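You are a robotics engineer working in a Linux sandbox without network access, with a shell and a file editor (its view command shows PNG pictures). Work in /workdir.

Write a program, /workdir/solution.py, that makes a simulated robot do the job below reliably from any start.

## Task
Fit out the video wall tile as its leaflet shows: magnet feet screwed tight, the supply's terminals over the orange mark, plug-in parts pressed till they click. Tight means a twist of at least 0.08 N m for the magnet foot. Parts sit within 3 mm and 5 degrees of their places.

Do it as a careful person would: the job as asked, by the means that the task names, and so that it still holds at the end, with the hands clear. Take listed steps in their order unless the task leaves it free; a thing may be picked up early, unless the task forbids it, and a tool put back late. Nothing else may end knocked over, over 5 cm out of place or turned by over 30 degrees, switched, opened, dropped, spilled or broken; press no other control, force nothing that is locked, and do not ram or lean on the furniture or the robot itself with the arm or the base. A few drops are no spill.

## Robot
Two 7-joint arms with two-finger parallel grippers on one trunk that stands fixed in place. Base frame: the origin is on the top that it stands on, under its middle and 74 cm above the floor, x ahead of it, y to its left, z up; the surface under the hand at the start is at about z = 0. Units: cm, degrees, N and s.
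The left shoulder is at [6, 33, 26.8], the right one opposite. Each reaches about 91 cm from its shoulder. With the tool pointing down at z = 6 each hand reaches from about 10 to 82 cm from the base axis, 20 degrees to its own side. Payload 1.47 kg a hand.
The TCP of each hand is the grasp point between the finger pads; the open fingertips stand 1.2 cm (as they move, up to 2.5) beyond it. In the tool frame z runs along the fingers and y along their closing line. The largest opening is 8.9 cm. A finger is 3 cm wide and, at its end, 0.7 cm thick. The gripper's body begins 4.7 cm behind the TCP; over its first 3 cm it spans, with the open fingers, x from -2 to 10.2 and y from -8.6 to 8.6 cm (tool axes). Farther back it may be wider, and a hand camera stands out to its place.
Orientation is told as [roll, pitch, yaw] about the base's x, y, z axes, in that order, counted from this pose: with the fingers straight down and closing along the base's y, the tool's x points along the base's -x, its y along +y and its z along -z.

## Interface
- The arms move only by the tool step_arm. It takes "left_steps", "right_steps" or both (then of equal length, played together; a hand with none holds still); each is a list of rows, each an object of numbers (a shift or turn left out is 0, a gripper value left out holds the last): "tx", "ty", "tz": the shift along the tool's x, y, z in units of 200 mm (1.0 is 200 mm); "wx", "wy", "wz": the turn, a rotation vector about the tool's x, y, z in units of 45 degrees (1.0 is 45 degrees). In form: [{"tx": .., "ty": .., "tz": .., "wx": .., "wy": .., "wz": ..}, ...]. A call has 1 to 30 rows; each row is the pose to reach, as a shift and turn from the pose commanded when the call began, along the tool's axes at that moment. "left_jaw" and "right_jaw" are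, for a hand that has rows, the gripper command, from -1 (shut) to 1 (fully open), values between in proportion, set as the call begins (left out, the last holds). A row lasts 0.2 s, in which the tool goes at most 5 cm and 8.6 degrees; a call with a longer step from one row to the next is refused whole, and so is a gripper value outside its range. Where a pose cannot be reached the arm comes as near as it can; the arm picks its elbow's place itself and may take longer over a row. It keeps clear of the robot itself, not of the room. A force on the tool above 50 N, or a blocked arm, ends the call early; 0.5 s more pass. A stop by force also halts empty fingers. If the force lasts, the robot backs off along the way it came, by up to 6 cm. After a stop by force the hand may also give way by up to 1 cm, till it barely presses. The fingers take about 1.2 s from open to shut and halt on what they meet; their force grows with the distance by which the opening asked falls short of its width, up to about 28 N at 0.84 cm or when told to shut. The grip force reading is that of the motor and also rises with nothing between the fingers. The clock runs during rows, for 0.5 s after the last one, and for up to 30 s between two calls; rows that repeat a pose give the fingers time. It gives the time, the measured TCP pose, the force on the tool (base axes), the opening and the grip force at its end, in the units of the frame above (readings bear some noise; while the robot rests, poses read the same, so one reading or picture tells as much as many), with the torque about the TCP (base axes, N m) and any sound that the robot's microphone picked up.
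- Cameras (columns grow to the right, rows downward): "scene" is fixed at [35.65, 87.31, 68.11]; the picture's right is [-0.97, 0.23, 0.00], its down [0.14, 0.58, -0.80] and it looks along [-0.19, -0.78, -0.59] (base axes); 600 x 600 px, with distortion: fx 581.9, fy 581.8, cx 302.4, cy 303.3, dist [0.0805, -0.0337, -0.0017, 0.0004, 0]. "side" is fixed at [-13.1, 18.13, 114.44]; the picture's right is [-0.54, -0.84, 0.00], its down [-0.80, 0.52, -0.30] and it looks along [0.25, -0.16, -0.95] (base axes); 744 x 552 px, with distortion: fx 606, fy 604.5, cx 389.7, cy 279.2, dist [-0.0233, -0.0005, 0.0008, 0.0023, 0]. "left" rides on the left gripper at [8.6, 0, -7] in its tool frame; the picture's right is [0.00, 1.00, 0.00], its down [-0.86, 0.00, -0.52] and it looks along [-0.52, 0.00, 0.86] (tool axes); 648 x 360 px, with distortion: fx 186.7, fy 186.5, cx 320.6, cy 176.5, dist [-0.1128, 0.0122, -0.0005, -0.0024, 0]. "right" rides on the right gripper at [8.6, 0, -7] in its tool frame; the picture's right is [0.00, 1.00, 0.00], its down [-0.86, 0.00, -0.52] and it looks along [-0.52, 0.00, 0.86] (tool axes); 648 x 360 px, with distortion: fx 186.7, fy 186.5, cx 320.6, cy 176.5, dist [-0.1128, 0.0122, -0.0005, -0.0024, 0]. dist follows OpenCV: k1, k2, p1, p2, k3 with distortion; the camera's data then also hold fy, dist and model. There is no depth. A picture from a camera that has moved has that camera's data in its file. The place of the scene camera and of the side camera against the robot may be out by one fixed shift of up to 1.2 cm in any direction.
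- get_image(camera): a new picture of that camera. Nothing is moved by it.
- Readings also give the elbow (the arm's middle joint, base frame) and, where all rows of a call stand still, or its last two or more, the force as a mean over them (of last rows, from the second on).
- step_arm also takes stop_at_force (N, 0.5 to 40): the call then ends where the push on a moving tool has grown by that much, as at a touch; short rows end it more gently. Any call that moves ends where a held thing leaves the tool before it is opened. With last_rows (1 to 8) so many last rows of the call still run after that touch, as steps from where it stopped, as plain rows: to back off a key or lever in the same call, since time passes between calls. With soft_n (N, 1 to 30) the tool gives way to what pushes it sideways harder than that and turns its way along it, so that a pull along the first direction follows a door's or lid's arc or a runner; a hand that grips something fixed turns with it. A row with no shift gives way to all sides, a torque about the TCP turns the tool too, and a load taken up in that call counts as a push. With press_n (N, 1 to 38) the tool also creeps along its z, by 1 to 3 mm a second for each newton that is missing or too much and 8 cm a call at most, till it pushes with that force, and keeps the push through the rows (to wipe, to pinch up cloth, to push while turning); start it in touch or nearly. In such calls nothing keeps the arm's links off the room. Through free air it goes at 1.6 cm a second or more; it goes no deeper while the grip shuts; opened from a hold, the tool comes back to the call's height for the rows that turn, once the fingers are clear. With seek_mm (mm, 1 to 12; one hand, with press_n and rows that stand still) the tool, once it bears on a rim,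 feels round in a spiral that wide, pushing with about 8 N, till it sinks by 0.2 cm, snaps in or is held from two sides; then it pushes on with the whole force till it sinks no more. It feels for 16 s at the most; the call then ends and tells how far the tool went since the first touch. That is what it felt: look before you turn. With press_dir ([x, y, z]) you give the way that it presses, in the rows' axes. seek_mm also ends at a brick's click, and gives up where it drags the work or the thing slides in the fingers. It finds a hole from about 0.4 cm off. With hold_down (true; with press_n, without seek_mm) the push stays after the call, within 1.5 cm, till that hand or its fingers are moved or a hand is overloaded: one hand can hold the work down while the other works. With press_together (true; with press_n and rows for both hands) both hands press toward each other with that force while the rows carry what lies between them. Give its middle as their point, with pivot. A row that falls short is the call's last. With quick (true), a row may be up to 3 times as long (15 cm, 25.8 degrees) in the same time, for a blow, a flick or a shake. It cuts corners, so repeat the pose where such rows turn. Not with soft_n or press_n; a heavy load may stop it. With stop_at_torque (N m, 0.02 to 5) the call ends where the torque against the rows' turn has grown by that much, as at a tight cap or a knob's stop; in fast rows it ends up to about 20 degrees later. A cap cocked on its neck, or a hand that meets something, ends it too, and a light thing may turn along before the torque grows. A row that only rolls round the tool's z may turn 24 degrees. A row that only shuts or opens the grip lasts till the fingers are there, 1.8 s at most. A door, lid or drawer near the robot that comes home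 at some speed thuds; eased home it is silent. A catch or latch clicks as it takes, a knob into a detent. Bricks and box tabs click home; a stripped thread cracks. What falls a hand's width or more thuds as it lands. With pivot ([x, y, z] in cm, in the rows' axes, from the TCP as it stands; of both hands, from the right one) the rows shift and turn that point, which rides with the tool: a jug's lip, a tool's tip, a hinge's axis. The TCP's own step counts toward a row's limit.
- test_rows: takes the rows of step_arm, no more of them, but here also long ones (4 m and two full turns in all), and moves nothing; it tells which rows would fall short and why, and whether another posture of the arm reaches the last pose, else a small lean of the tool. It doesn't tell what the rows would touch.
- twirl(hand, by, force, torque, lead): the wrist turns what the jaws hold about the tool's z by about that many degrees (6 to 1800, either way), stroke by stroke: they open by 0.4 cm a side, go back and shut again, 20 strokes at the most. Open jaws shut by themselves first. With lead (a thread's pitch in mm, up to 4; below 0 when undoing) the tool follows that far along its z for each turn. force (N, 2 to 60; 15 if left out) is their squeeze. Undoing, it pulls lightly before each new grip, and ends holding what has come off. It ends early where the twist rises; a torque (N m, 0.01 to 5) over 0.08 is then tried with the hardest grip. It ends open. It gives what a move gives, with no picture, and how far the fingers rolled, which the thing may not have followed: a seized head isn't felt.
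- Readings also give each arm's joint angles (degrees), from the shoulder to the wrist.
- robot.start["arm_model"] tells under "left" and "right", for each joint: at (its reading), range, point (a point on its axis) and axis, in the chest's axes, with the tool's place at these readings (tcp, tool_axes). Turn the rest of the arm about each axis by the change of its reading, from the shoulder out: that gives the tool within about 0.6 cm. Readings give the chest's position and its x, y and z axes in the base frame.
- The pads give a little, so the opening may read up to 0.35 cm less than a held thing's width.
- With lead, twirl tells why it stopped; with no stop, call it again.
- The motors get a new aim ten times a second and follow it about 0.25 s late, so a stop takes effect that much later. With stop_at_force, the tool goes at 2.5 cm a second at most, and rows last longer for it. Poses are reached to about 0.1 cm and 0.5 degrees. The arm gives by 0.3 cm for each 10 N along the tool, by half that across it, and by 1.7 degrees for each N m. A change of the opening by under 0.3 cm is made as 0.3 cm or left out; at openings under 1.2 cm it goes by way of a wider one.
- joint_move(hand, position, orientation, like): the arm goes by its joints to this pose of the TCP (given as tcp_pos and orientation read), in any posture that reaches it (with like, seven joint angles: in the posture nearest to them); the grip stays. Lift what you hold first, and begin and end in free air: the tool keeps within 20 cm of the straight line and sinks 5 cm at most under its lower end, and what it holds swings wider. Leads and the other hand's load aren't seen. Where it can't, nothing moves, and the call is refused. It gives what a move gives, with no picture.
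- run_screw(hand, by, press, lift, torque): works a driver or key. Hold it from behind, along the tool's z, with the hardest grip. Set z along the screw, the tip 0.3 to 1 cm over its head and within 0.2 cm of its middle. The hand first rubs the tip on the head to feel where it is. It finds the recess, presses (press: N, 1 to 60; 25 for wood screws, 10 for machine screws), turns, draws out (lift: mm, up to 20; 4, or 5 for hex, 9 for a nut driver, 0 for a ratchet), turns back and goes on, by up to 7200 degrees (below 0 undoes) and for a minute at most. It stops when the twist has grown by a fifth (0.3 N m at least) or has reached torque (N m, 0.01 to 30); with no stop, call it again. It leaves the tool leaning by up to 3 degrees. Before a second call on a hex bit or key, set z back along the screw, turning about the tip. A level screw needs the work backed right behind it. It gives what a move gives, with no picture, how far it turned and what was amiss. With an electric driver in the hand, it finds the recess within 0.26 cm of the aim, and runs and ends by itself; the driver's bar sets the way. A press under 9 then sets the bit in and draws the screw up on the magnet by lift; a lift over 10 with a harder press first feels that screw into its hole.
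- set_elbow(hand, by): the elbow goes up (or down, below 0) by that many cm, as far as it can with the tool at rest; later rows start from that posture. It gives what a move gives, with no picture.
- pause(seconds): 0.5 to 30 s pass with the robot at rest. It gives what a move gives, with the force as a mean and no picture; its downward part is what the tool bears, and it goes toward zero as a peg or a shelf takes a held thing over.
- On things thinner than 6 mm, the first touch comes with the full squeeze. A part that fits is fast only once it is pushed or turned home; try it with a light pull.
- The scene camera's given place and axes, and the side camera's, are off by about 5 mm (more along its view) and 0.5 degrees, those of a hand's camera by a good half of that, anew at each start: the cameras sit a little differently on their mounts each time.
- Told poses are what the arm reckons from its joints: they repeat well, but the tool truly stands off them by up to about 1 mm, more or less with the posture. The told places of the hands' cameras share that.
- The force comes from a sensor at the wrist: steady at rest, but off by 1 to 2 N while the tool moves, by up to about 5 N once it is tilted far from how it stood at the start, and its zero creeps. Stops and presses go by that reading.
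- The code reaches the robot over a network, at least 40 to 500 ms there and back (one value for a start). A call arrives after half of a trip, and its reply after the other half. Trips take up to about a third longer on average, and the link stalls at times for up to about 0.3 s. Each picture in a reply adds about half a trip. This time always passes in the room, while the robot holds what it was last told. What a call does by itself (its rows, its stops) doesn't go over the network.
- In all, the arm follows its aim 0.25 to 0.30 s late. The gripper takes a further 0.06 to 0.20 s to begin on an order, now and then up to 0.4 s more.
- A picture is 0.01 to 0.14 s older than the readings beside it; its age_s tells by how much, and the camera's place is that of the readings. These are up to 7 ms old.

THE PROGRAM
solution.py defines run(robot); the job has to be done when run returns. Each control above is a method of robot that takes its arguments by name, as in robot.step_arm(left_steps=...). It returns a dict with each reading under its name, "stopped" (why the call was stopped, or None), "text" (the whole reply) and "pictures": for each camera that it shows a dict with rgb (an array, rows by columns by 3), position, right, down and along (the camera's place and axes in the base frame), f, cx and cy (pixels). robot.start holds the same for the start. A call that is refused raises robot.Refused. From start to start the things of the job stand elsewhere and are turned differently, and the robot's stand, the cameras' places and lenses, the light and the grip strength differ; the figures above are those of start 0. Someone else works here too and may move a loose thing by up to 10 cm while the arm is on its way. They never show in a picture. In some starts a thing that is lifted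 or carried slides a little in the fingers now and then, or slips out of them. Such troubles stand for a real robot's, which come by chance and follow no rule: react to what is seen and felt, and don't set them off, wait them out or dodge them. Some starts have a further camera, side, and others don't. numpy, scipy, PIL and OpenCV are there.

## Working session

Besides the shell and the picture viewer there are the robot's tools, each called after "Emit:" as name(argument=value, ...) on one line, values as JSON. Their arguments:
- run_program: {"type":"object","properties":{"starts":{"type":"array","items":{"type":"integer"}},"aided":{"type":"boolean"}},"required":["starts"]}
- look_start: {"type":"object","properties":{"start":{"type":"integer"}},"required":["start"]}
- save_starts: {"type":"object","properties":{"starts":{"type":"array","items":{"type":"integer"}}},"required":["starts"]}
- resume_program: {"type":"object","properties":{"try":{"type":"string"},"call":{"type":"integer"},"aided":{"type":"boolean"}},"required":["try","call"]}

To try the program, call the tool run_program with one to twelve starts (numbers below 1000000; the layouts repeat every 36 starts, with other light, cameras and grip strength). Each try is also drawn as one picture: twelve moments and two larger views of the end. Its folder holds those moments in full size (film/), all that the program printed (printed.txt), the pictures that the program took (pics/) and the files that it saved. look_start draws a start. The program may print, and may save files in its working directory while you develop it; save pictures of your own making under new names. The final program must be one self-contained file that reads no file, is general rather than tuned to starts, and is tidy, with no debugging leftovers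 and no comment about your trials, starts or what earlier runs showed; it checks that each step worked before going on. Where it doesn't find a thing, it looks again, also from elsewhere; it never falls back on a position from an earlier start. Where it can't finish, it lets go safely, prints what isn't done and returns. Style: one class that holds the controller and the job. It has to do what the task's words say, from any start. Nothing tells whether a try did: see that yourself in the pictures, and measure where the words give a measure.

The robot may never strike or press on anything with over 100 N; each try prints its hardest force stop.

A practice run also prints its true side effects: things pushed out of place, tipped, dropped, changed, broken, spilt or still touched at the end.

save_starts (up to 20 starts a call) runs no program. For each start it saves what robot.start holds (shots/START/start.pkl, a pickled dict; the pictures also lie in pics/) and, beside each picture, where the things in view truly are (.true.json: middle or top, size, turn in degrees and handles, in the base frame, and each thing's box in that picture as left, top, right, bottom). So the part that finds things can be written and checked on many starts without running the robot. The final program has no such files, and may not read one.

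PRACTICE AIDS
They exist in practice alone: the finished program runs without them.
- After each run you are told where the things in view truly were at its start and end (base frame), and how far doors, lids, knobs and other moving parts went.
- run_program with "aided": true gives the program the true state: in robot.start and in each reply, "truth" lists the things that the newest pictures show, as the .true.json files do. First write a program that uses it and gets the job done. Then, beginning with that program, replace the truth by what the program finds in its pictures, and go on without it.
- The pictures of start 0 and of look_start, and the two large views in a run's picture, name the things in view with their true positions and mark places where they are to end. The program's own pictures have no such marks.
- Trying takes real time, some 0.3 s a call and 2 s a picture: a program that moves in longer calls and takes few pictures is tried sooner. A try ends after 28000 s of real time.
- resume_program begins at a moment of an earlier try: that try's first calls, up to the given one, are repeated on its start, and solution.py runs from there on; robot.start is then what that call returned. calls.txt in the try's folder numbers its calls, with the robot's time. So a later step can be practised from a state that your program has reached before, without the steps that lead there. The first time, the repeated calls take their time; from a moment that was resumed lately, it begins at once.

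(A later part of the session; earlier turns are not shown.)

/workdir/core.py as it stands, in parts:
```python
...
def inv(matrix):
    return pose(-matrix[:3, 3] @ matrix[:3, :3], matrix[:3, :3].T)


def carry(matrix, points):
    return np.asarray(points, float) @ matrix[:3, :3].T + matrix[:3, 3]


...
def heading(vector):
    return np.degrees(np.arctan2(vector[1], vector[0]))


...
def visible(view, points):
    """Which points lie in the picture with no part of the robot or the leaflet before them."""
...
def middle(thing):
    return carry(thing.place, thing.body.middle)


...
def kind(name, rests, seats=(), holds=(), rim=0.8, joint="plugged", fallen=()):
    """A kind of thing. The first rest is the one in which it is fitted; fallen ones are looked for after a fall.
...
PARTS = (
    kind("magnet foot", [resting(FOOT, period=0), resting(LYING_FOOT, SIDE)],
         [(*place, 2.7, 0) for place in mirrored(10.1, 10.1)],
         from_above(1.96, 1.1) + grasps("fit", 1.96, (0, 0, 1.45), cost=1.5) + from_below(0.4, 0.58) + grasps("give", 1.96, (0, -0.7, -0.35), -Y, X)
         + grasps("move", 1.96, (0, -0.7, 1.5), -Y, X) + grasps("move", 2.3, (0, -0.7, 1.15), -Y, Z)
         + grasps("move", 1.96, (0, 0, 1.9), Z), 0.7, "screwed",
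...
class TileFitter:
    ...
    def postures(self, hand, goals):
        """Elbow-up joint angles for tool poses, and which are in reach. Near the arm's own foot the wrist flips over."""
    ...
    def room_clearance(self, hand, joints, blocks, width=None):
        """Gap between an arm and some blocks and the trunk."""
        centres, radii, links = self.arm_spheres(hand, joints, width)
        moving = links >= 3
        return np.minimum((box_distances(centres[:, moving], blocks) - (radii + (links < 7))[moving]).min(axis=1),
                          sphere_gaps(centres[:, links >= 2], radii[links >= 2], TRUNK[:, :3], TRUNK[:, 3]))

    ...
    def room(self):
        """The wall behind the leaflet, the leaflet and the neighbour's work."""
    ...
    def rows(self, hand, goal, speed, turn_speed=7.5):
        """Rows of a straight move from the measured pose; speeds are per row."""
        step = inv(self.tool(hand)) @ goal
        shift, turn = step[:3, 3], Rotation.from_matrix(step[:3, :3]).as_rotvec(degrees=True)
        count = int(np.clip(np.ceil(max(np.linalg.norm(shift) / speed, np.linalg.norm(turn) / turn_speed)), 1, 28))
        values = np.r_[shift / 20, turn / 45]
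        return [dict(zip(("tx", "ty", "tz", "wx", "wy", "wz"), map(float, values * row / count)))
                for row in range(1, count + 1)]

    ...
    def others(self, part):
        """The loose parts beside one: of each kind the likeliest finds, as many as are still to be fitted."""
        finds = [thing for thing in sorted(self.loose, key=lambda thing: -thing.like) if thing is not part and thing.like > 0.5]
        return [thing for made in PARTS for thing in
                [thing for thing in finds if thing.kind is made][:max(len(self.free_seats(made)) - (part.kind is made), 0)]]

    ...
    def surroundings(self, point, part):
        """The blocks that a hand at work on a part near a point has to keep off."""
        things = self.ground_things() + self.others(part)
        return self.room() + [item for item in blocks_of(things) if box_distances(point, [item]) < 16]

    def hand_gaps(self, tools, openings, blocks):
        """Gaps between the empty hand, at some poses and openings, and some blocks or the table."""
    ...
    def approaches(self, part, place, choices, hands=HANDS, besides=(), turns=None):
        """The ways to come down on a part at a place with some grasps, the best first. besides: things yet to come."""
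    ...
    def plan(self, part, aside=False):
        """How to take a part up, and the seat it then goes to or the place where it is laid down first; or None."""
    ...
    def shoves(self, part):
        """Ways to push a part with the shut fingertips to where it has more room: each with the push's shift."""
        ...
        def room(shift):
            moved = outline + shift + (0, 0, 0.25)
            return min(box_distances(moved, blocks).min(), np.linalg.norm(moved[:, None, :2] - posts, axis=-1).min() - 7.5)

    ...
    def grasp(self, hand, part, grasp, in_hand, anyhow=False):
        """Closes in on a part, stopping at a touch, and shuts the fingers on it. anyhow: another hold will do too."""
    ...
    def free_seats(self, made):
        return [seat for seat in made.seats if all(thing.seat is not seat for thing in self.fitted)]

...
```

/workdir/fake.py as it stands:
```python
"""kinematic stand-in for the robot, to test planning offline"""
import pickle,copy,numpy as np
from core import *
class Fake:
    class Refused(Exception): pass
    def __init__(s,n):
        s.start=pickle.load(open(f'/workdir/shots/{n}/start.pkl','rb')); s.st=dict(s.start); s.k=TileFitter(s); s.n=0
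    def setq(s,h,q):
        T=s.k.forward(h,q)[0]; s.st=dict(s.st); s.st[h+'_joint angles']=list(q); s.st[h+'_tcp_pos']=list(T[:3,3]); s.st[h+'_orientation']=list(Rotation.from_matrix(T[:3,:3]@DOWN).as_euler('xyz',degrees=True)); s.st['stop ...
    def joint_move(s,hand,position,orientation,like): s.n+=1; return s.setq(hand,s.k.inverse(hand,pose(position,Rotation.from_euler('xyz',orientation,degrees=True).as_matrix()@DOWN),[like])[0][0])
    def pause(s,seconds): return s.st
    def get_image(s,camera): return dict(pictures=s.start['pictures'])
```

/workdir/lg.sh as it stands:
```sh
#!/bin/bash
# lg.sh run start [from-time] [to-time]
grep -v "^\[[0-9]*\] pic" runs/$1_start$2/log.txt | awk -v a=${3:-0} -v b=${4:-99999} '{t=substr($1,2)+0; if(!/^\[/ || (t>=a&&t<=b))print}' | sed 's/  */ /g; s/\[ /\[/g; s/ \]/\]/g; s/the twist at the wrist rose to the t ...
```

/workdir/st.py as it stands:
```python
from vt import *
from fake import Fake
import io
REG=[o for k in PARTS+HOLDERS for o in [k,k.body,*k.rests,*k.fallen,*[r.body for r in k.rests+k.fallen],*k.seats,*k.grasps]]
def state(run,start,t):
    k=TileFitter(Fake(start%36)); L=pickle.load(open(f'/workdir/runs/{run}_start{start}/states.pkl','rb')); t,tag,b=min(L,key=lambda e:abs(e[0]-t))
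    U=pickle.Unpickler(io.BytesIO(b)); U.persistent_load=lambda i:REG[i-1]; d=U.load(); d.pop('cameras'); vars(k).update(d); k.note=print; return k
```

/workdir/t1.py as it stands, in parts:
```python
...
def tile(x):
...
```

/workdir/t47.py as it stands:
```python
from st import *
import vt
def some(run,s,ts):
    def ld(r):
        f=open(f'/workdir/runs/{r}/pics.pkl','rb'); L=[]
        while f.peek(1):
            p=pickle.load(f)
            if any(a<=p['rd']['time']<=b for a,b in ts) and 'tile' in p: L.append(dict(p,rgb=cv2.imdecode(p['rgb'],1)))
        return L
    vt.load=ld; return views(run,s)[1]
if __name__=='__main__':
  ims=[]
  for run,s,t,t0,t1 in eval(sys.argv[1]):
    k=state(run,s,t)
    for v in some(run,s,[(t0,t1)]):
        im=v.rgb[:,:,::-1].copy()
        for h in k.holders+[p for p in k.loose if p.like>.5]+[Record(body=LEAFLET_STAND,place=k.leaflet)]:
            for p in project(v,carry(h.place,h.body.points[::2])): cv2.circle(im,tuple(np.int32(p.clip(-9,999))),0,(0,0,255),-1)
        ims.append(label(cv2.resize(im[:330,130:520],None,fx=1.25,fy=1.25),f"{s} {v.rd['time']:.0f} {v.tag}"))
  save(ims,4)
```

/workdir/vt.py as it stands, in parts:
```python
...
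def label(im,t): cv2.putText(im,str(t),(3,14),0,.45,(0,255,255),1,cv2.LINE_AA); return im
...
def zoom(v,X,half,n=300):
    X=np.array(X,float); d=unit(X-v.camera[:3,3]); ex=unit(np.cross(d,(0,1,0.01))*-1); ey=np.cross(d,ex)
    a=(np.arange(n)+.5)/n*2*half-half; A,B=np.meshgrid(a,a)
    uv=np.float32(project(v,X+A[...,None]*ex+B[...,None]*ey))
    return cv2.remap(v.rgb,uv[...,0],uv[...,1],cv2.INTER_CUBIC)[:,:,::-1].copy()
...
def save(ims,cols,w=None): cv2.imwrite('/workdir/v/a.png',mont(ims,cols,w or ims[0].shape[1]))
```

```bash
cd /workdir; for s in 0 3 38; do echo "== $s"; ./lg.sh 047 $s | grep -v "^\[[0-9]*\] -- \|meet" | grep -B3 "no longer\|no room\|not where" | sed 's/foot: it is //; s/measured/m/; s/foot: the fingers had//' | cut -c1-75 | tr '\n' '|' | sed 's/|--|/\n/g' | cut -c1-900 | head -9; echo; done
```

```text
== 0
[746] > step_arm l left_jaw=-0.213963963963964 tcp [10.15 10.12 6.53] F [0.|[751] DROP tilt 4 fall 2.9 -> 8.5 z 1.0 t90|[774] m 1 [2.59 5.87 0.98] [1.46 1.46 1.35] 90.0|[774]  no room to take it
[1078] traced [22.2 21.5 2.3 1.49]|[1078] foot: it had to be searched for|[1088] m 1 [21.49 20.74 1.7] [0.57 0.39 0.38] TILTED 40.68|[1088] not where it was thought to be|[1099] m 3 [37.82 47.84 0.99] [1.02 1. 0.94] 42.0|[1107] m 3 [37.81 48.27 0.99] [0.99 0.97 0.87] 42.0|[1107] not where it was thought to be|[1119] m 0 [43.39 27.64 5.27] [0.11 0.1 0.09] 0.0|[1119] not where it was thought to be|[1132] m 1 [21.46 6.52 3.08] [0.7 0.69 0.68] 90.0|[1132] not where it was thought to be|[1158] m 0 [5.02 0.43 1.15] [0.58 0.55 0.49] 0.0|[1158] not where it was thought to be|[1170] m 1 [18.79 2.29 3.02] [0.42 0.4 0.38] 90.0|[1170] not where it was thought to be|[1181] m 1 [2.61 5.99 0.99] [1.32 1.31 1.17] 90.0|[1192] m 1 [2.6 5.96 0.98] [1.32 1.18 1.07] 90.0|[1192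]  no room to take it|[1202] m 1 [2.59 5.88 1.03] [1.48 1.48 1.41] 90.0|[1202]  no room to take it|[1210] m 1 [2.57 5.87 0.98] [1.37 1

== 3

== 38
[1386] foot: it had to be searched for|[1395] m 2 [8.02 -1.6 1.15] [1.39 1.16 1.14] 180.0|[1424] take left move 1.96 3.46 [0.26 0.] 0.35 4.1|[1424] no longer where it was
[1484] foot: it had to be searched for|[1492] m 2 [8.02 -1.63 1.15] [1.45 1.15 1.07] 180.0|[1526] take left move 1.96 3.46 [0.24 0.] 0.39 3.97|[1526] no longer where it was|[1543] m 2 [8.04 -1.59 1.15] [1.54 1.24 1.08] 180.0|[1564] take left move 1.96 3.46 [0.25 0.] 0.36 3.98|[1564] no longer where it was|[1576] m 2 [8.03 -1.58 1.15] [1.55 1.25 1.09] 180.0|[1601] take left move 1.96 3.46 [0.25 0.] 0.36 3.98|[1601] no longer where it was|[1612] > joint_move l tcp [13.29 -5.63 9.92] F [-0.9 1.4 -0.1] mean None M |[1613] m 2 [8.03 -1.57 1.15] [1.54 1.22 1.1] 180.0|[1638] take left move 1.96 3.46 [0.26 0.] 0.37 3.99|[1638] no longer where it was|[1650] m 2 [8.05 -1.58 1.15] [1.54 1.24 1.09] 180.0|[1674] take left move 1.96 3.46 [0.22 0.] 0.37 3.97|[1674] no longer where it was|[1686] m 2 [8.03 -1.56 1.15] [1.52 1.51 1.12] 180.0|[1711] take left move 1.96 3.46 [0.26 0.] 0.36 3.99|[1711] no lo
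```

```bash
cd /workdir; export OMP_NUM_THREADS=1 OPENBLAS_NUM_THREADS=1; ./lg.sh 045 119 440 3000 | grep "shove\|63\.\|58\.\|59\.\|60\.\|61\." | cut -c1-100 | head -24; cat > t57.py <<'E'
from t47 import *
ims=[]
for run,s,t0,t1,X,half in eval(sys.argv[1]):
    for v in some(run,s,[(t0,t1)]):
        if v.tag in('examine','take','drop') and visible(v,np.array([X],float))[0]: ims.append(label(zoom(v,X,half,260),f"{s} {v.rd['time']:.0f} {v.tag}"))
save(ims[:10],5)
E
./lg.sh 045 125 2213 2400 | grep measured | head -3
```

```text
[449] no travel right True [-60.3 -25.6 0.2 115.3 0.2 90.1 0.2]
[788] measured 1 [63.5 1.76 0.98] [1.63 1.47 1.46] 90.0
[788] shove right [-1.73 -1. 0.] 7.24
[1194] shove left [-6. 0. 0.] 8.06
[1240] measured 1 [58.1 0.84 0.82] [1.72 1.67 1.49] 90.0
[1278] refused right [23. -62.42 38.78] [-60.3 -25.4 0.2 115.1 0.1 90.3 -0.1] 65.0
[1282] refused right [23. -62.42 38.78] [-60.3 -25.4 0.2 115.1 0.1 90.3 -0.1] 32.5
[1284] refused right [23. -62.42 38.78] [-60.3 -25.4 0.2 115.1 0.1 90.3 -0.1] 16.25
[1284] no travel right True [-60.3 -25.4 0.2 115.1 0.1 90.3 -0.1]
[1327] measured 1 [58.18 0.88 0.98] [1.61 1.61 1.38] 90.0
[1542] measured 1 [58.11 0.78 0.77] [1.61 1.58 1.35] 90.0
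[1556] measured 1 [58.17 0.89 0.98] [1.53 1.38 1.21] 90.0
[1570] measured 1 [58.17 0.93 0.98] [1.6 1.6 1.37] 90.0
[1583] measured 1 [58.17 0.92 0.98] [1.69 1.69 1.39] 90.0
[1595] measured 1 [58.19 0.9 0.98] [1.67 1.65 1.44] 90.0
[1628] refused right [23. -62.42 38.78] [-60.3 -25.4 0.2 115.1 0.1 90.3 -0.1] 65.3
[1630] refused right [23. -62.42 38.78] [-60.3 -25.4 0.2 115.1 0.1 90.3 -0.1] 32.65
[1631] no travel right True [-60.3 -25.4 0.2 115.1 0.1 90.3 -0.1]
[1673] measured 1 [58.16 0.89 0.98] [1.71 1.69 1.52] 90.0
[1686] measured 1 [58.18 0.94 0.98] [1.63 1.61 1.42] 90.0
[1700] measured 1 [58.18 0.82 0.75] [1.53 1.52 1.48] 90.0
[1717] measured 1 [58.15 0.91 0.98] [1.69 1.67 1.45] 90.0
[1732] measured 1 [58.12 0.81 0.83] [1.53 1.52 1.37] 90.0
[1821] measured 1 [58.1 0.92 0.98] [1.52 1.5 1.38] 90.0
[2237] measured 1 [46.45 8.47 3.18] [1.78 1.58 1.1] 90.0
[2253] measured 1 [54.78 35.75 0.62] [1.66 1.61 1.39] 90.0
[2375] measured 1 [46.43 8.45 3.17] [1.78 1.52 1.13] 90.0
```

```bash
cd /workdir; export OMP_NUM_THREADS=1 OPENBLAS_NUM_THREADS=1; python3 t57.py "[('045',119,775,790,(62,1,1),11),('045',119,1545,1557,(58,1,1),11),('045',125,2225,2238,(46.4,8.4,3),6),('043',63,0,0,(0,0,0),1)]"; cat > t58.py <<'E'
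from st import *
k=state('045',119,1560); print(k.tile[:3,3],k.leaflet[:3,3],heading(k.leaflet[:3,0])); p=[x for x in k.loose if x.kind is PARTS[0]]; print([(middle(x),x.like,carry(inv(k.leaflet),middle(x)),x.place[:3,2]) for x in p])
E
python3 t58.py
```

```text
[ 36.69 -19.05   0.  ] [ 53.12 -20.89  -0.  ] -0.5563773798533298
[(array([58.17,  0.89,  0.98]), 0.78, array([ 4.84, 21.83,  0.98]), array([-1.  , -0.03,  0.  ])), (array([53.63, -1.08,  0.98]), 0.6965417130036513, array([ 0.32, 19.81,  0.98]), array([1.  , 0.02, 0.  ])), (array([53.65, -4.49,  0.98]), 0.6263007450186087, array([ 0.37, 16.4 ,  0.98]), array([1.  , 0.03, 0.  ])), (array([53.68, -7.01,  0.98]), 0.5849225712835895, array([ 0.42, 13.88,  0.98]), array([1.  , 0.05, 0.  ])), (array([ 53.79, -10.91,   1.18]), 0.5258290610761189, array([0.57, 9.99, 1.18]), array([1.  , 0.03, 0.  ])), (array([50.41,  2.3 ,  1.23]), 0.4577742776464745, array([-2.94, 23.16,  1.23]), array([0.03, 0.67, 0.74])), (array([50.48,  6.83,  1.25]), 0.36587145721295417, array([-2.92, 27.7 ,  1.25]), array([-0.01, -0.67,  0.74])), (array([51.34, -7.87,  1.19]), 0.5537846838550039, array([-1.9 , 13.01,  1.19]), array([-0.04, -0.67,  0.74])), (array([47.73, -4.41,  1.41]), 0.4759295094339136, array([-5.55, 16.43,  1.41]), array([-0.67,  0.  ,  0.74])), (array([51.33, -4.86,  2.24]), 0.40253152668889963, array([-1.95, 16.02,  2.24]), array([-0.67,  0.07,  0.74])), (array([48.75, -6.02,  4.38]), 0.38464347310388, array([-4.52, 14.83,  4.38]), array([-0.31, -0.6 ,  0.74])), (array([ 32.15, -32.32,   1.98]), 0.5864182197251404, array([-20.86, -11.63,   1.98]), array([0.05, 1.  , 0.  ])), (array([ 18.83, -35.77,   0.98]), 0.39814227967998805, array([-34.15, -15.21,   0.98]), array([-0.35, -0.94,  0.  ])), (array([ 30.57, -38.26,   0.98]),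 0.3435055783547724, array([-22.38, -17.59,   0.98]), array([ 0.34, -0.94,  0.  ])), (array([ 25.91, -37.53,   0.98]), 0.34089116636260186, array([-27.05, -16.9 ,   0.98]), array([-0.21, -0.98,  0.  ])), (array([ 23.91, -32.26,   1.98]), 0.3367035776896238, array([-29.1 , -11.65,   1.98]), array([0.11, 0.99, 0.  ])), (array([48.29, -7.77,  6.15]), 0.41382158432612004, array([-4.96, 13.07,  6.15]), array([-0., -0., -1.])), (array([26.45, -9.34,  4.56]), 0.514882051475187, array([-26.78,  11.29,   4.56]), array([-0., -0., -1.])), (array([29.3 , -1.43,  1.34]), 0.48486660131681286, array([-24.01,  19.23,   1.34]), array([-0.56,  0.36,  0.74])), (array([24.55, -1.28,  1.29]), 0.4097673534827082, array([-28.76,  19.33,   1.29]), array([ 0.67, -0.  ,  0.74])), (array([26.98, -1.59,  1.47]), 0.39525765492683973, array([-26.32,  19.05,   1.47]), array([0., 0., 1.])), (array([ 28.43, -15.29,   3.55]), 0.357435054836847, array([-24.74,   5.36,   3.55]), array([0., 0., 1.])), (array([ 33.46, -15.96,   3.38]), 0.34659246695974427, array([-19.71,   4.74,   3.38]), array([-0.06, -1.  ,  0.  ])), (array([22.6 , 11.3 ,  0.99]), 0.38541611071471393, array([-30.83,  31.89,   0.99]), array([-0.04,  0.67,  0.74])), (array([22.57,  2.28,  0.99]), 0.3766435320808448, array([-30.77,  22.88,   0.99]), array([-0.05, -0.67,  0.74])), (array([ 43.14, -14.62,   4.56]), 0.4933341406173601, array([-10.04,   6.18,   4.56]), array([0., 0., 1.])), (array([45.12,  0.2 ,  0.99]), 0.48429273954397595, array([-8.21, 21.02,  0.99]), array([ 0.67, -0.01,  0.74])), (array([46.2 , -9.26,  4.56]), 0.4754072902591362, array([-7.03, 11.57,  4.56]), array([ 0., -0., -1.])), (array([ 1.55, -5.03,  0.99]), 0.4745362752213395, array([-51.72,  15.36,   0.99]), array([0.36, 0.56, 0.74])), (array([ 28.73, -32.04,   3.18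]), 0.4660871758815186, array([-24.28, -11.39,   3.18]), array([-1.  ,  0.06,  0.  ])), (array([33.06, 15.84,  2.28]), 0.46197273302579156, array([-20.42,  36.53,   2.28]), array([-0.88, -0.47,  0.  ])), (array([ 4.36, -3.38,  0.99]), 0.45911462585127655, array([-48.93,  17.04,   0.99]), array([-0.67, -0.01,  0.74])), (array([ 70.98, -42.09,   1.18]), 0.4576147859587104, array([ 18.06, -21.03,   1.18]), array([-0.03,  1.  ,  0.  ])), (array([ 54.65, -42.99,   1.35]), 0.45667894879593834, array([  1.74, -22.08,   1.35]), array([0., 0., 1.])), (array([36.9 , -9.91,  4.55]), 0.4555852156359343, array([-16.33,  10.82,   4.55]), array([0., 0., 1.])), (array([ 54.11, -39.42,   1.18]), 0.45310954934325387, array([  1.17, -18.52,   1.18]), array([ 0.03, -1.  ,  0.  ])), (array([40.83,  0.39,  0.99]), 0.45021581208114436, array([-12.5 ,  21.16,   0.99]), array([0.58, 0.34, 0.74])), (array([43.78, 21.83,  3.23]), 0.4484935311448118, array([-9.75, 42.63,  3.23]), array([0., 0., 1.])), (array([36.43, 14.35,  1.28]), 0.4483488433628385, array([-17.04,  35.07,   1.28]), array([ 0.01, -0.67,  0.74])), (array([10.89, -9.55,  0.99]), 0.44637404364182026, array([-42.34,  10.93,   0.99]), array([-0.  , -0.67,  0.74])), (array([-1.53,  5.41,  0.99]), 0.44527163550601745, array([-54.9 ,  25.77,   0.99]), array([ 0.6 , -0.3 ,  0.74])), (array([ 17.53, -38.94,   3.55]), 0.43847635124305107, array([-35.41, -18.4 ,   3.55]), array([ 0., -0., -1.])), (array([ 54.01, -36.16,   1.18]), 0.43798791689494687, array([  1.04, -15.26,   1.18]), array([ 0.04, -1.  ,  0.  ])), (array([48.06,  0.86,  2.45]), 0.424119327255485, array([-5.28, 21.7 ,  2.45]), array([ 0., -0., -1.])), (array([22.66,  8.81,  2.06]), 0.419090993616276, array([-30.75,  29.41,   2.06]), array([0., 0., 1.])), (array([ 46.45, -27.58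,   3.55]), 0.40520335648982614, array([-6.6 , -6.75,  3.55]), array([0., 0., 1.])), (array([36.54,  3.82,  2.25]), 0.40026034108781294, array([-16.82,  24.55,   2.25]), array([ 0.6, -0.8,  0. ])), (array([34.46,  3.31,  0.99]), 0.39839838464373745, array([-18.89,  24.02,   0.99]), array([-0.32, -0.59,  0.74])), (array([25.27, -4.11,  1.15]), 0.3983334824207134, array([-28.01,  16.51,   1.15]), array([0., 0., 1.])), (array([38.29,  0.12,  0.99]), 0.3941381040309713, array([-15.04,  20.87,   0.99]), array([0.67, 0.01, 0.74])), (array([43.32, 32.03,  0.99]), 0.39141453333619725, array([-10.31,  52.82,   0.99]), array([0.01, 0.67, 0.74])), (array([ 29.39, -28.42,   3.38]), 0.39111575617661953, array([-23.65,  -7.76,   3.38]), array([ 0.87, -0.49,  0.  ])), (array([ 64.76, -42.78,   1.18]), 0.38166331289493605, array([ 11.85, -21.78,   1.18]), array([0.05, 1.  , 0.  ])), (array([ 14.62, -11.3 ,   1.15]), 0.3803915687673377, array([-38.59,   9.21,   1.15]), array([0., 0., 1.])), (array([ 13.63, -41.06,   0.99]), 0.3790729695452936, array([-39.29, -20.55,   0.99]), array([-0.34, -0.58,  0.74])), (array([ 58.53, -42.97,   1.18]), 0.3783503257236293, array([  5.63, -22.03,   1.18]), array([-0.,  1.,  0.])), (array([25.34, 15.94,  2.28]), 0.37756911989567266, array([-28.14,  36.56,   2.28]), array([-0.01, -1.  ,  0.  ])), (array([ 43.11, -22.73,   4.56]), 0.37507501718275893, array([-9.99, -1.93,  4.56]), array([0., 0., 1.])), (array([29.7 , 15.99,  2.28]), 0.3737856693006596, array([-23.78,  36.65,   2.28]), array([-0.04, -1.  ,  0.  ])), (array([36.31,  9.13,  1.31]), 0.37374256998249233, array([-17.1 ,  29.86,   1.31]), array([0.  , 0.67, 0.74])), (array([ 23.24, -26.58,   0.98]), 0.3729409971945588, array([-29.82,  -5.97,   0.98]), array([-1.  , -0.03,  0.  ])), (array([22.58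,  6.47,  2.11]), 0.37107495709283345, array([-30.81,  27.07,   2.11]), array([0., 0., 1.])), (array([ 49.73, -11.46,   2.15]), 0.36999576099320924, array([-3.48,  9.4 ,  2.15]), array([0., 0., 1.])), (array([ 49.68, -26.87,   2.15]), 0.36978517378586023, array([-3.38, -6.01,  2.15]), array([0., 0., 1.])), (array([ 50.16, -59.33,   2.52]), 0.3681730369234828, array([ -2.59, -38.47,   2.52]), array([0.57, 0.35, 0.74])), (array([ 43.2 , -39.37,   4.15]), 0.35777577301412017, array([ -9.74, -18.57,   4.15]), array([ 0., -0., -1.])), (array([52.37, -3.11,  0.98]), 0.35495382393509983, array([-0.93, 17.78,  0.98]), array([0.88, 0.48, 0.  ])), (array([28.93, -4.85,  0.99]), 0.34802174680281445, array([-24.34,  15.81,   0.99]), array([-0.32, -0.59,  0.74])), (array([ 20.49, -29.51,   0.99]), 0.34615797584847663, array([-32.54,  -8.94,   0.99]), array([0.67, 0.03, 0.74])), (array([44.42, -4.21,  1.15]), 0.34559402983542925, array([-8.87, 16.59,  1.15]), array([0., 0., 1.])), (array([28.62, 17.41,  0.99]), 0.34514990868361584, array([-24.87,  38.06,   0.99]), array([ 0.01, -0.67,  0.74])), (array([ 40.6 , -24.75,   3.38]), 0.34472653814069065, array([-12.49,  -3.98,   3.38]), array([ 0.88, -0.47,  0.  ])), (array([ 22.67, -33.79,   2.4 ]), 0.34452861083445513, array([-30.33, -13.19,   2.4 ]), array([0., 0., 1.])), (array([47.74,  2.67,  2.28]), 0.34407961848764085, array([-5.61, 23.5 ,  2.28]), array([1.  , 0.06, 0.  ])), (array([ 61.24, -42.9 ,   1.18]), 0.34202879618768633, array([  8.34, -21.93,   1.18]), array([-0.,  1.,  0.])), (array([ 26.38, -34.87,   1.15]), 0.33846988053412785, array([-26.6 , -14.24,   1.15]), array([-0., -0., -1.])), (array([32.05,  2.37,  2.28]), 0.336621124936931, array([-21.3 ,  23.06,   2.28]), array([-1.  , -0.05,  0.  ])), (array([22.52,  3.71,  2.16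]), 0.3341571740905841, array([-30.84,  24.3 ,   2.16]), array([0., 0., 1.])), (array([36.32,  5.39,  1.32]), 0.33180368419011524, array([-17.06,  26.12,   1.32]), array([-0.  ,  0.67,  0.74])), (array([50.42, 13.67,  1.12]), 0.33163328350414945, array([-3.04, 34.54,  1.12]), array([0.02, 0.67, 0.74])), (array([34.19,  7.29,  1.15]), 0.3300908368847021, array([-19.21,  27.99,   1.15]), array([0., 0., 1.]))]
```

View /workdir/v/a.png

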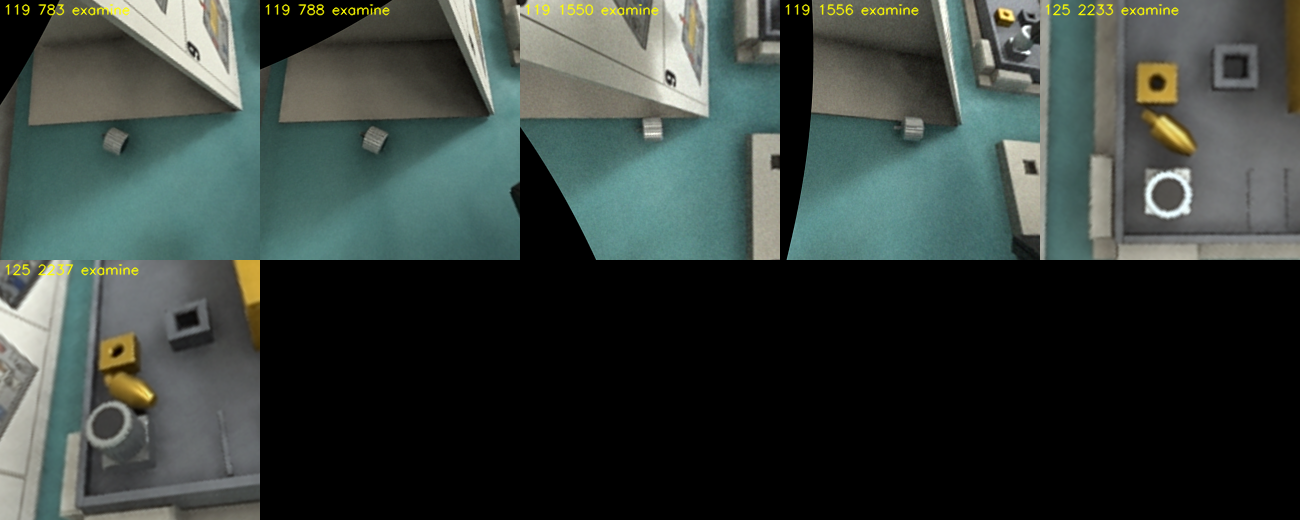

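```bash
cd /workdir; export OMP_NUM_THREADS=1 OPENBLAS_NUM_THREADS=1; ./lg.sh 045 119 1240 1600 | grep -v "refused\|-- " | cut -c1-90 | head -24; cat > t58.py <<'E'
from st import *
k=state('045',119,1560); p=k.loose[0]; print(len(k.free_seats(p.kind)),[(t.kind.name,middle(t).round(1)) for t in k.others(p) if np.linalg.norm(middle(t)-middle(p))<15])
W=k.approaches(p,p.place,p.kind.grasps); print(len(W),[(w.hand,w.grasp.use,w.grasp.width,round(w.cost,1)) for w in W[:5]])
k.loose=[p]
W=k.approaches(p,p.place,p.kind.grasps); print(len(W),[(w.hand,w.grasp.use,w.grasp.width,round(w.cost,1)) for w in W[:5]])
t=time.time(); P=k.plan(p); print(P and (P.cost,P.relay),time.time()-t); t=time.time();print([(o.shift,o.cost) for o in k.shoves(p)[:3]],time.time()-t)
E
python3 t58.py
```

```text
[1240] measured 1 [58.1 0.84 0.82] [1.72 1.67 1.49] 90.0
[1240] foot: the fingers have no room to take it or to push it
[1284] no travel right True [-60.3 -25.4 0.2 115.1 0.1 90.3 -0.1]
[1318] traced [57.9 1.6 1. 1.51] [26.6 -29.2 4.6 1.09]
[1318] foot: it had to be searched for
[1327] measured 1 [58.18 0.88 0.98] [1.61 1.61 1.38] 90.0
[1327] foot: the fingers have no room to take it or to push it
[1343] measured 0 [26.42 -29.12 4.25] [1.45 1.4 0.99] 0.0
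[1356] top left 0.54
[1524] turned 2155.0 tight 
[1524] at [-0.17 0.08 0.05]
[1527] foot fitted
[1542] measured 1 [58.11 0.78 0.77] [1.61 1.58 1.35] 90.0
[1542] foot: the fingers have no room to take it or to push it
[1556] measured 1 [58.17 0.89 0.98] [1.53 1.38 1.21] 90.0
[1556] foot: the fingers have no room to take it or to push it
[1570] measured 1 [58.17 0.93 0.98] [1.6 1.6 1.37] 90.0
[1570] foot: the fingers have no room to take it or to push it
[1583] measured 1 [58.17 0.92 0.98] [1.69 1.69 1.39] 90.0
[1583] foot: the fingers have no room to take it or to push it
[1595] measured 1 [58.19 0.9 0.98] [1.67 1.65 1.44] 90.0
[1595] foot: the fingers have no room to take it or to push it
1 []
0 []
0 []
None 0.19496607780456543
[] 0.6617305278778076
```

```bash
cd /workdir; export OMP_NUM_THREADS=1 OPENBLAS_NUM_THREADS=1; cat > t58.py <<'E'
from st import *
k=state('045',119,1560); p=k.loose[0]; k.loose=[p]
pairs=[(g,t@g.pose) for g in p.kind.grasps for t in p.kind.turns]; pairs=[q for q in pairs if (p.place@q[1])[2,2]<-.3]
T=p.place@np.array([q[1] for q in pairs]); w=np.array([q[0].width for q in pairs])
B=k.surroundings(p.place[:3,3],p); R=k.room()
g=k.hand_gaps(T,w+.36,B); gi=[k.hand_gaps(T,w+.36,[b]) for b in R[:3]]+[k.hand_gaps(T,w+.36,B[len(R):])]
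for i in np.argsort(-g)[:12]:
    q,ok=k.postures('left',T[i]); print(w[i],g[i].round(2),[x[i].round(2) for x in gi],T[i,:3,2].round(2),T[i,:3,0].round(2),ok,k.room_clearance('left',q,R,4).round(1))
E
python3 t58.py
```

```text
2.3 -0.0 [np.float64(0.97), np.float64(-0.0), np.float64(0.97), np.float64(0.74)] [ 0.01 -0.26 -0.97] [-0.03  0.97 -0.26] [ True] [-0.2]
2.3 -0.02 [np.float64(0.95), np.float64(-0.02), np.float64(0.95), np.float64(0.85)] [ 0.03 -0.87 -0.5 ] [ 0.02 -0.5   0.87] [ True] [-0.5]
2.3 -0.03 [np.float64(0.9), np.float64(-0.03), np.float64(0.9), np.float64(0.66)] [ 0.03 -0.9  -0.44] [ 0.01 -0.44  0.9 ] [ True] [-0.5]
2.3 -0.19 [np.float64(0.94), np.float64(-0.19), np.float64(0.94), np.float64(0.55)] [ 0.01 -0.19 -0.98] [-0.03  0.98 -0.19] [ True] [-0.2]
2.3 -0.46 [np.float64(0.97), np.float64(-0.46), np.float64(0.97), np.float64(0.74)] [ 0.01 -0.26 -0.97] [ 0.03 -0.97  0.26] [ True] [-0.5]
2.3 -0.48 [np.float64(0.97), np.float64(-0.48), np.float64(0.97), np.float64(0.58)] [ 0.02 -0.62 -0.79] [-0.03  0.79 -0.62] [ True] [-1.]
2.3 -0.48 [np.float64(0.97), np.float64(-0.48), np.float64(0.97), np.float64(0.58)] [ 0.02 -0.62 -0.79] [ 0.03 -0.79  0.62] [ True] [-1.]
2.3 -0.5 [np.float64(0.93), np.float64(-0.5), np.float64(0.93), np.float64(0.47)] [ 0.02 -0.67 -0.74] [-0.02  0.74 -0.67] [ True] [-1.]
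2.3 -0.5 [np.float64(0.93), np.float64(-0.5), np.float64(0.93), np.float64(0.47)] [ 0.02 -0.67 -0.74] [ 0.02 -0.74  0.67] [ True] [-1.]
2.3 -0.51 [np.float64(1.06), np.float64(-0.51), np.float64(1.06), np.float64(0.72)] [ 0.02 -0.56 -0.83] [-0.03  0.83 -0.56] [ True] [-1.]
2.3 -0.51 [np.float64(1.06), np.float64(-0.51), np.float64(1.06), np.float64(0.72)] [ 0.02 -0.56 -0.83] [ 0.03 -0.83  0.56] [ True] [-1.]
2.3 -0.52 [np.float64(0.97), np.float64(-0.52), np.float64(0.97), np.float64(0.72)] [ 0.02 -0.75 -0.66] [ 0.02 -0.66  0.75] [ True] [-0.5]
```

```bash
cd /workdir; ./lg.sh 045 119 641 780 | grep -v "refused\|-- " | cut -c1-90 | head -14; echo; ./lg.sh 045 121 | grep -n -B12 -A25 "slid in" | grep -v "refused\|-- " | cut -c1-100 | sed 's/^[0-9]*[-:]//' | head -42
```

```text
[641] LOST in joint_move [array([-32.63, -49.47, 38.83]), array([26.62, -29.11, 10.49])] s
[641] foot: it slipped out of the fingers
[652] traced [27.9 -28.5 4.6 1.4]
[652] foot: it had to be searched for
[667] measured 1 [27.44 -28.57 6.06] [0.4 0.37 0.37] 90.0
[667] foot: it is not where it was thought to be
[679] measured 1 [46.41 -8.77 2.94] [0.66 0.61 0.56] 90.0
[679] foot: it is not where it was thought to be
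[691] measured 1 [27. -8.86 3.92] [1.05 0.99 0.98] 90.0
[698] measured 1 [26.58 -8.55 2.9] [0.94 0.65 0.65] 90.0
[698] foot: it is not where it was thought to be
[747] foot: it had to be searched for

[121] in hand [-0.03 -0.01] 0.68 0.52 0.52
[126] rim 0.07
[131] probe [0. 0.] [-0.03 -0.02] 0.27 0.27
[279] turned 2110.0 tight 
[279] at [-0.15 0.05 0.05]
[282] foot fitted
[291] measured 0 [18.65 -20.21 1.14] [1.74 1.74 1.04] 0.0
[298] take left fit 1.96 3.46 [0.06 0.] 0.81 0.0
[313] TRUE left [0. 0.03 -0.02] tilt 0 0.14
[313] in hand [-0.02 0.] 1.24 0.81 0.8
[318] rim 0.09
[321] foot: it has slid in the fingers
[325] foot: it is caught
[335] measured 0 [27.78 -13.16 1.15] [1.6 1.32 1.09] 0.0
[342] take left fit 1.96 3.46 [0.01 0.] 0.77 0.0
[356] TRUE left [0.04 0.01 0.04] tilt 2 0.0
[356] in hand [-0.03 -0.02] -0.74 0.69 0.63
[360] rim 1.58
[360] foot: it does not meet its socket
[371] TRUE left [-0.09 0.05 -0.42] tilt 13 0.1
[371] in hand [-0.04 0.02] -12.12 0.5 0.8
[371] foot: it has turned in the fingers
[380] TRUE left [0.16 -0.03 -0.14] tilt 0 0.11
[380] in hand [0.01 0.] -0.8 0.7 0.67
[383] rim 1.57
[383] foot: it does not meet its socket
[392] TRUE left [0.17 -0.05 -0.15] tilt 0 0.15
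[392] in hand [-0. 0.] -1.81 0.57 0.59
[396] rim -0.18
[400] probe [0. 0.] [0.23 0.08] -0.07 -0.07
[404] probe [-0.04 0.] [0.15 0.02] -0.17 -0.17
[410] probe [0.06 -0.04] [0.23 0.05] 0.04 0.04
[415] probe [0.02 -0.06] [0.08 0.07] 0.11 0.11
[420] probe [-0.11 -0.02] [0.01 0.06] 0.33 0.33
[420] at [0. 0. 0.37]
[430] top left 0.51
```

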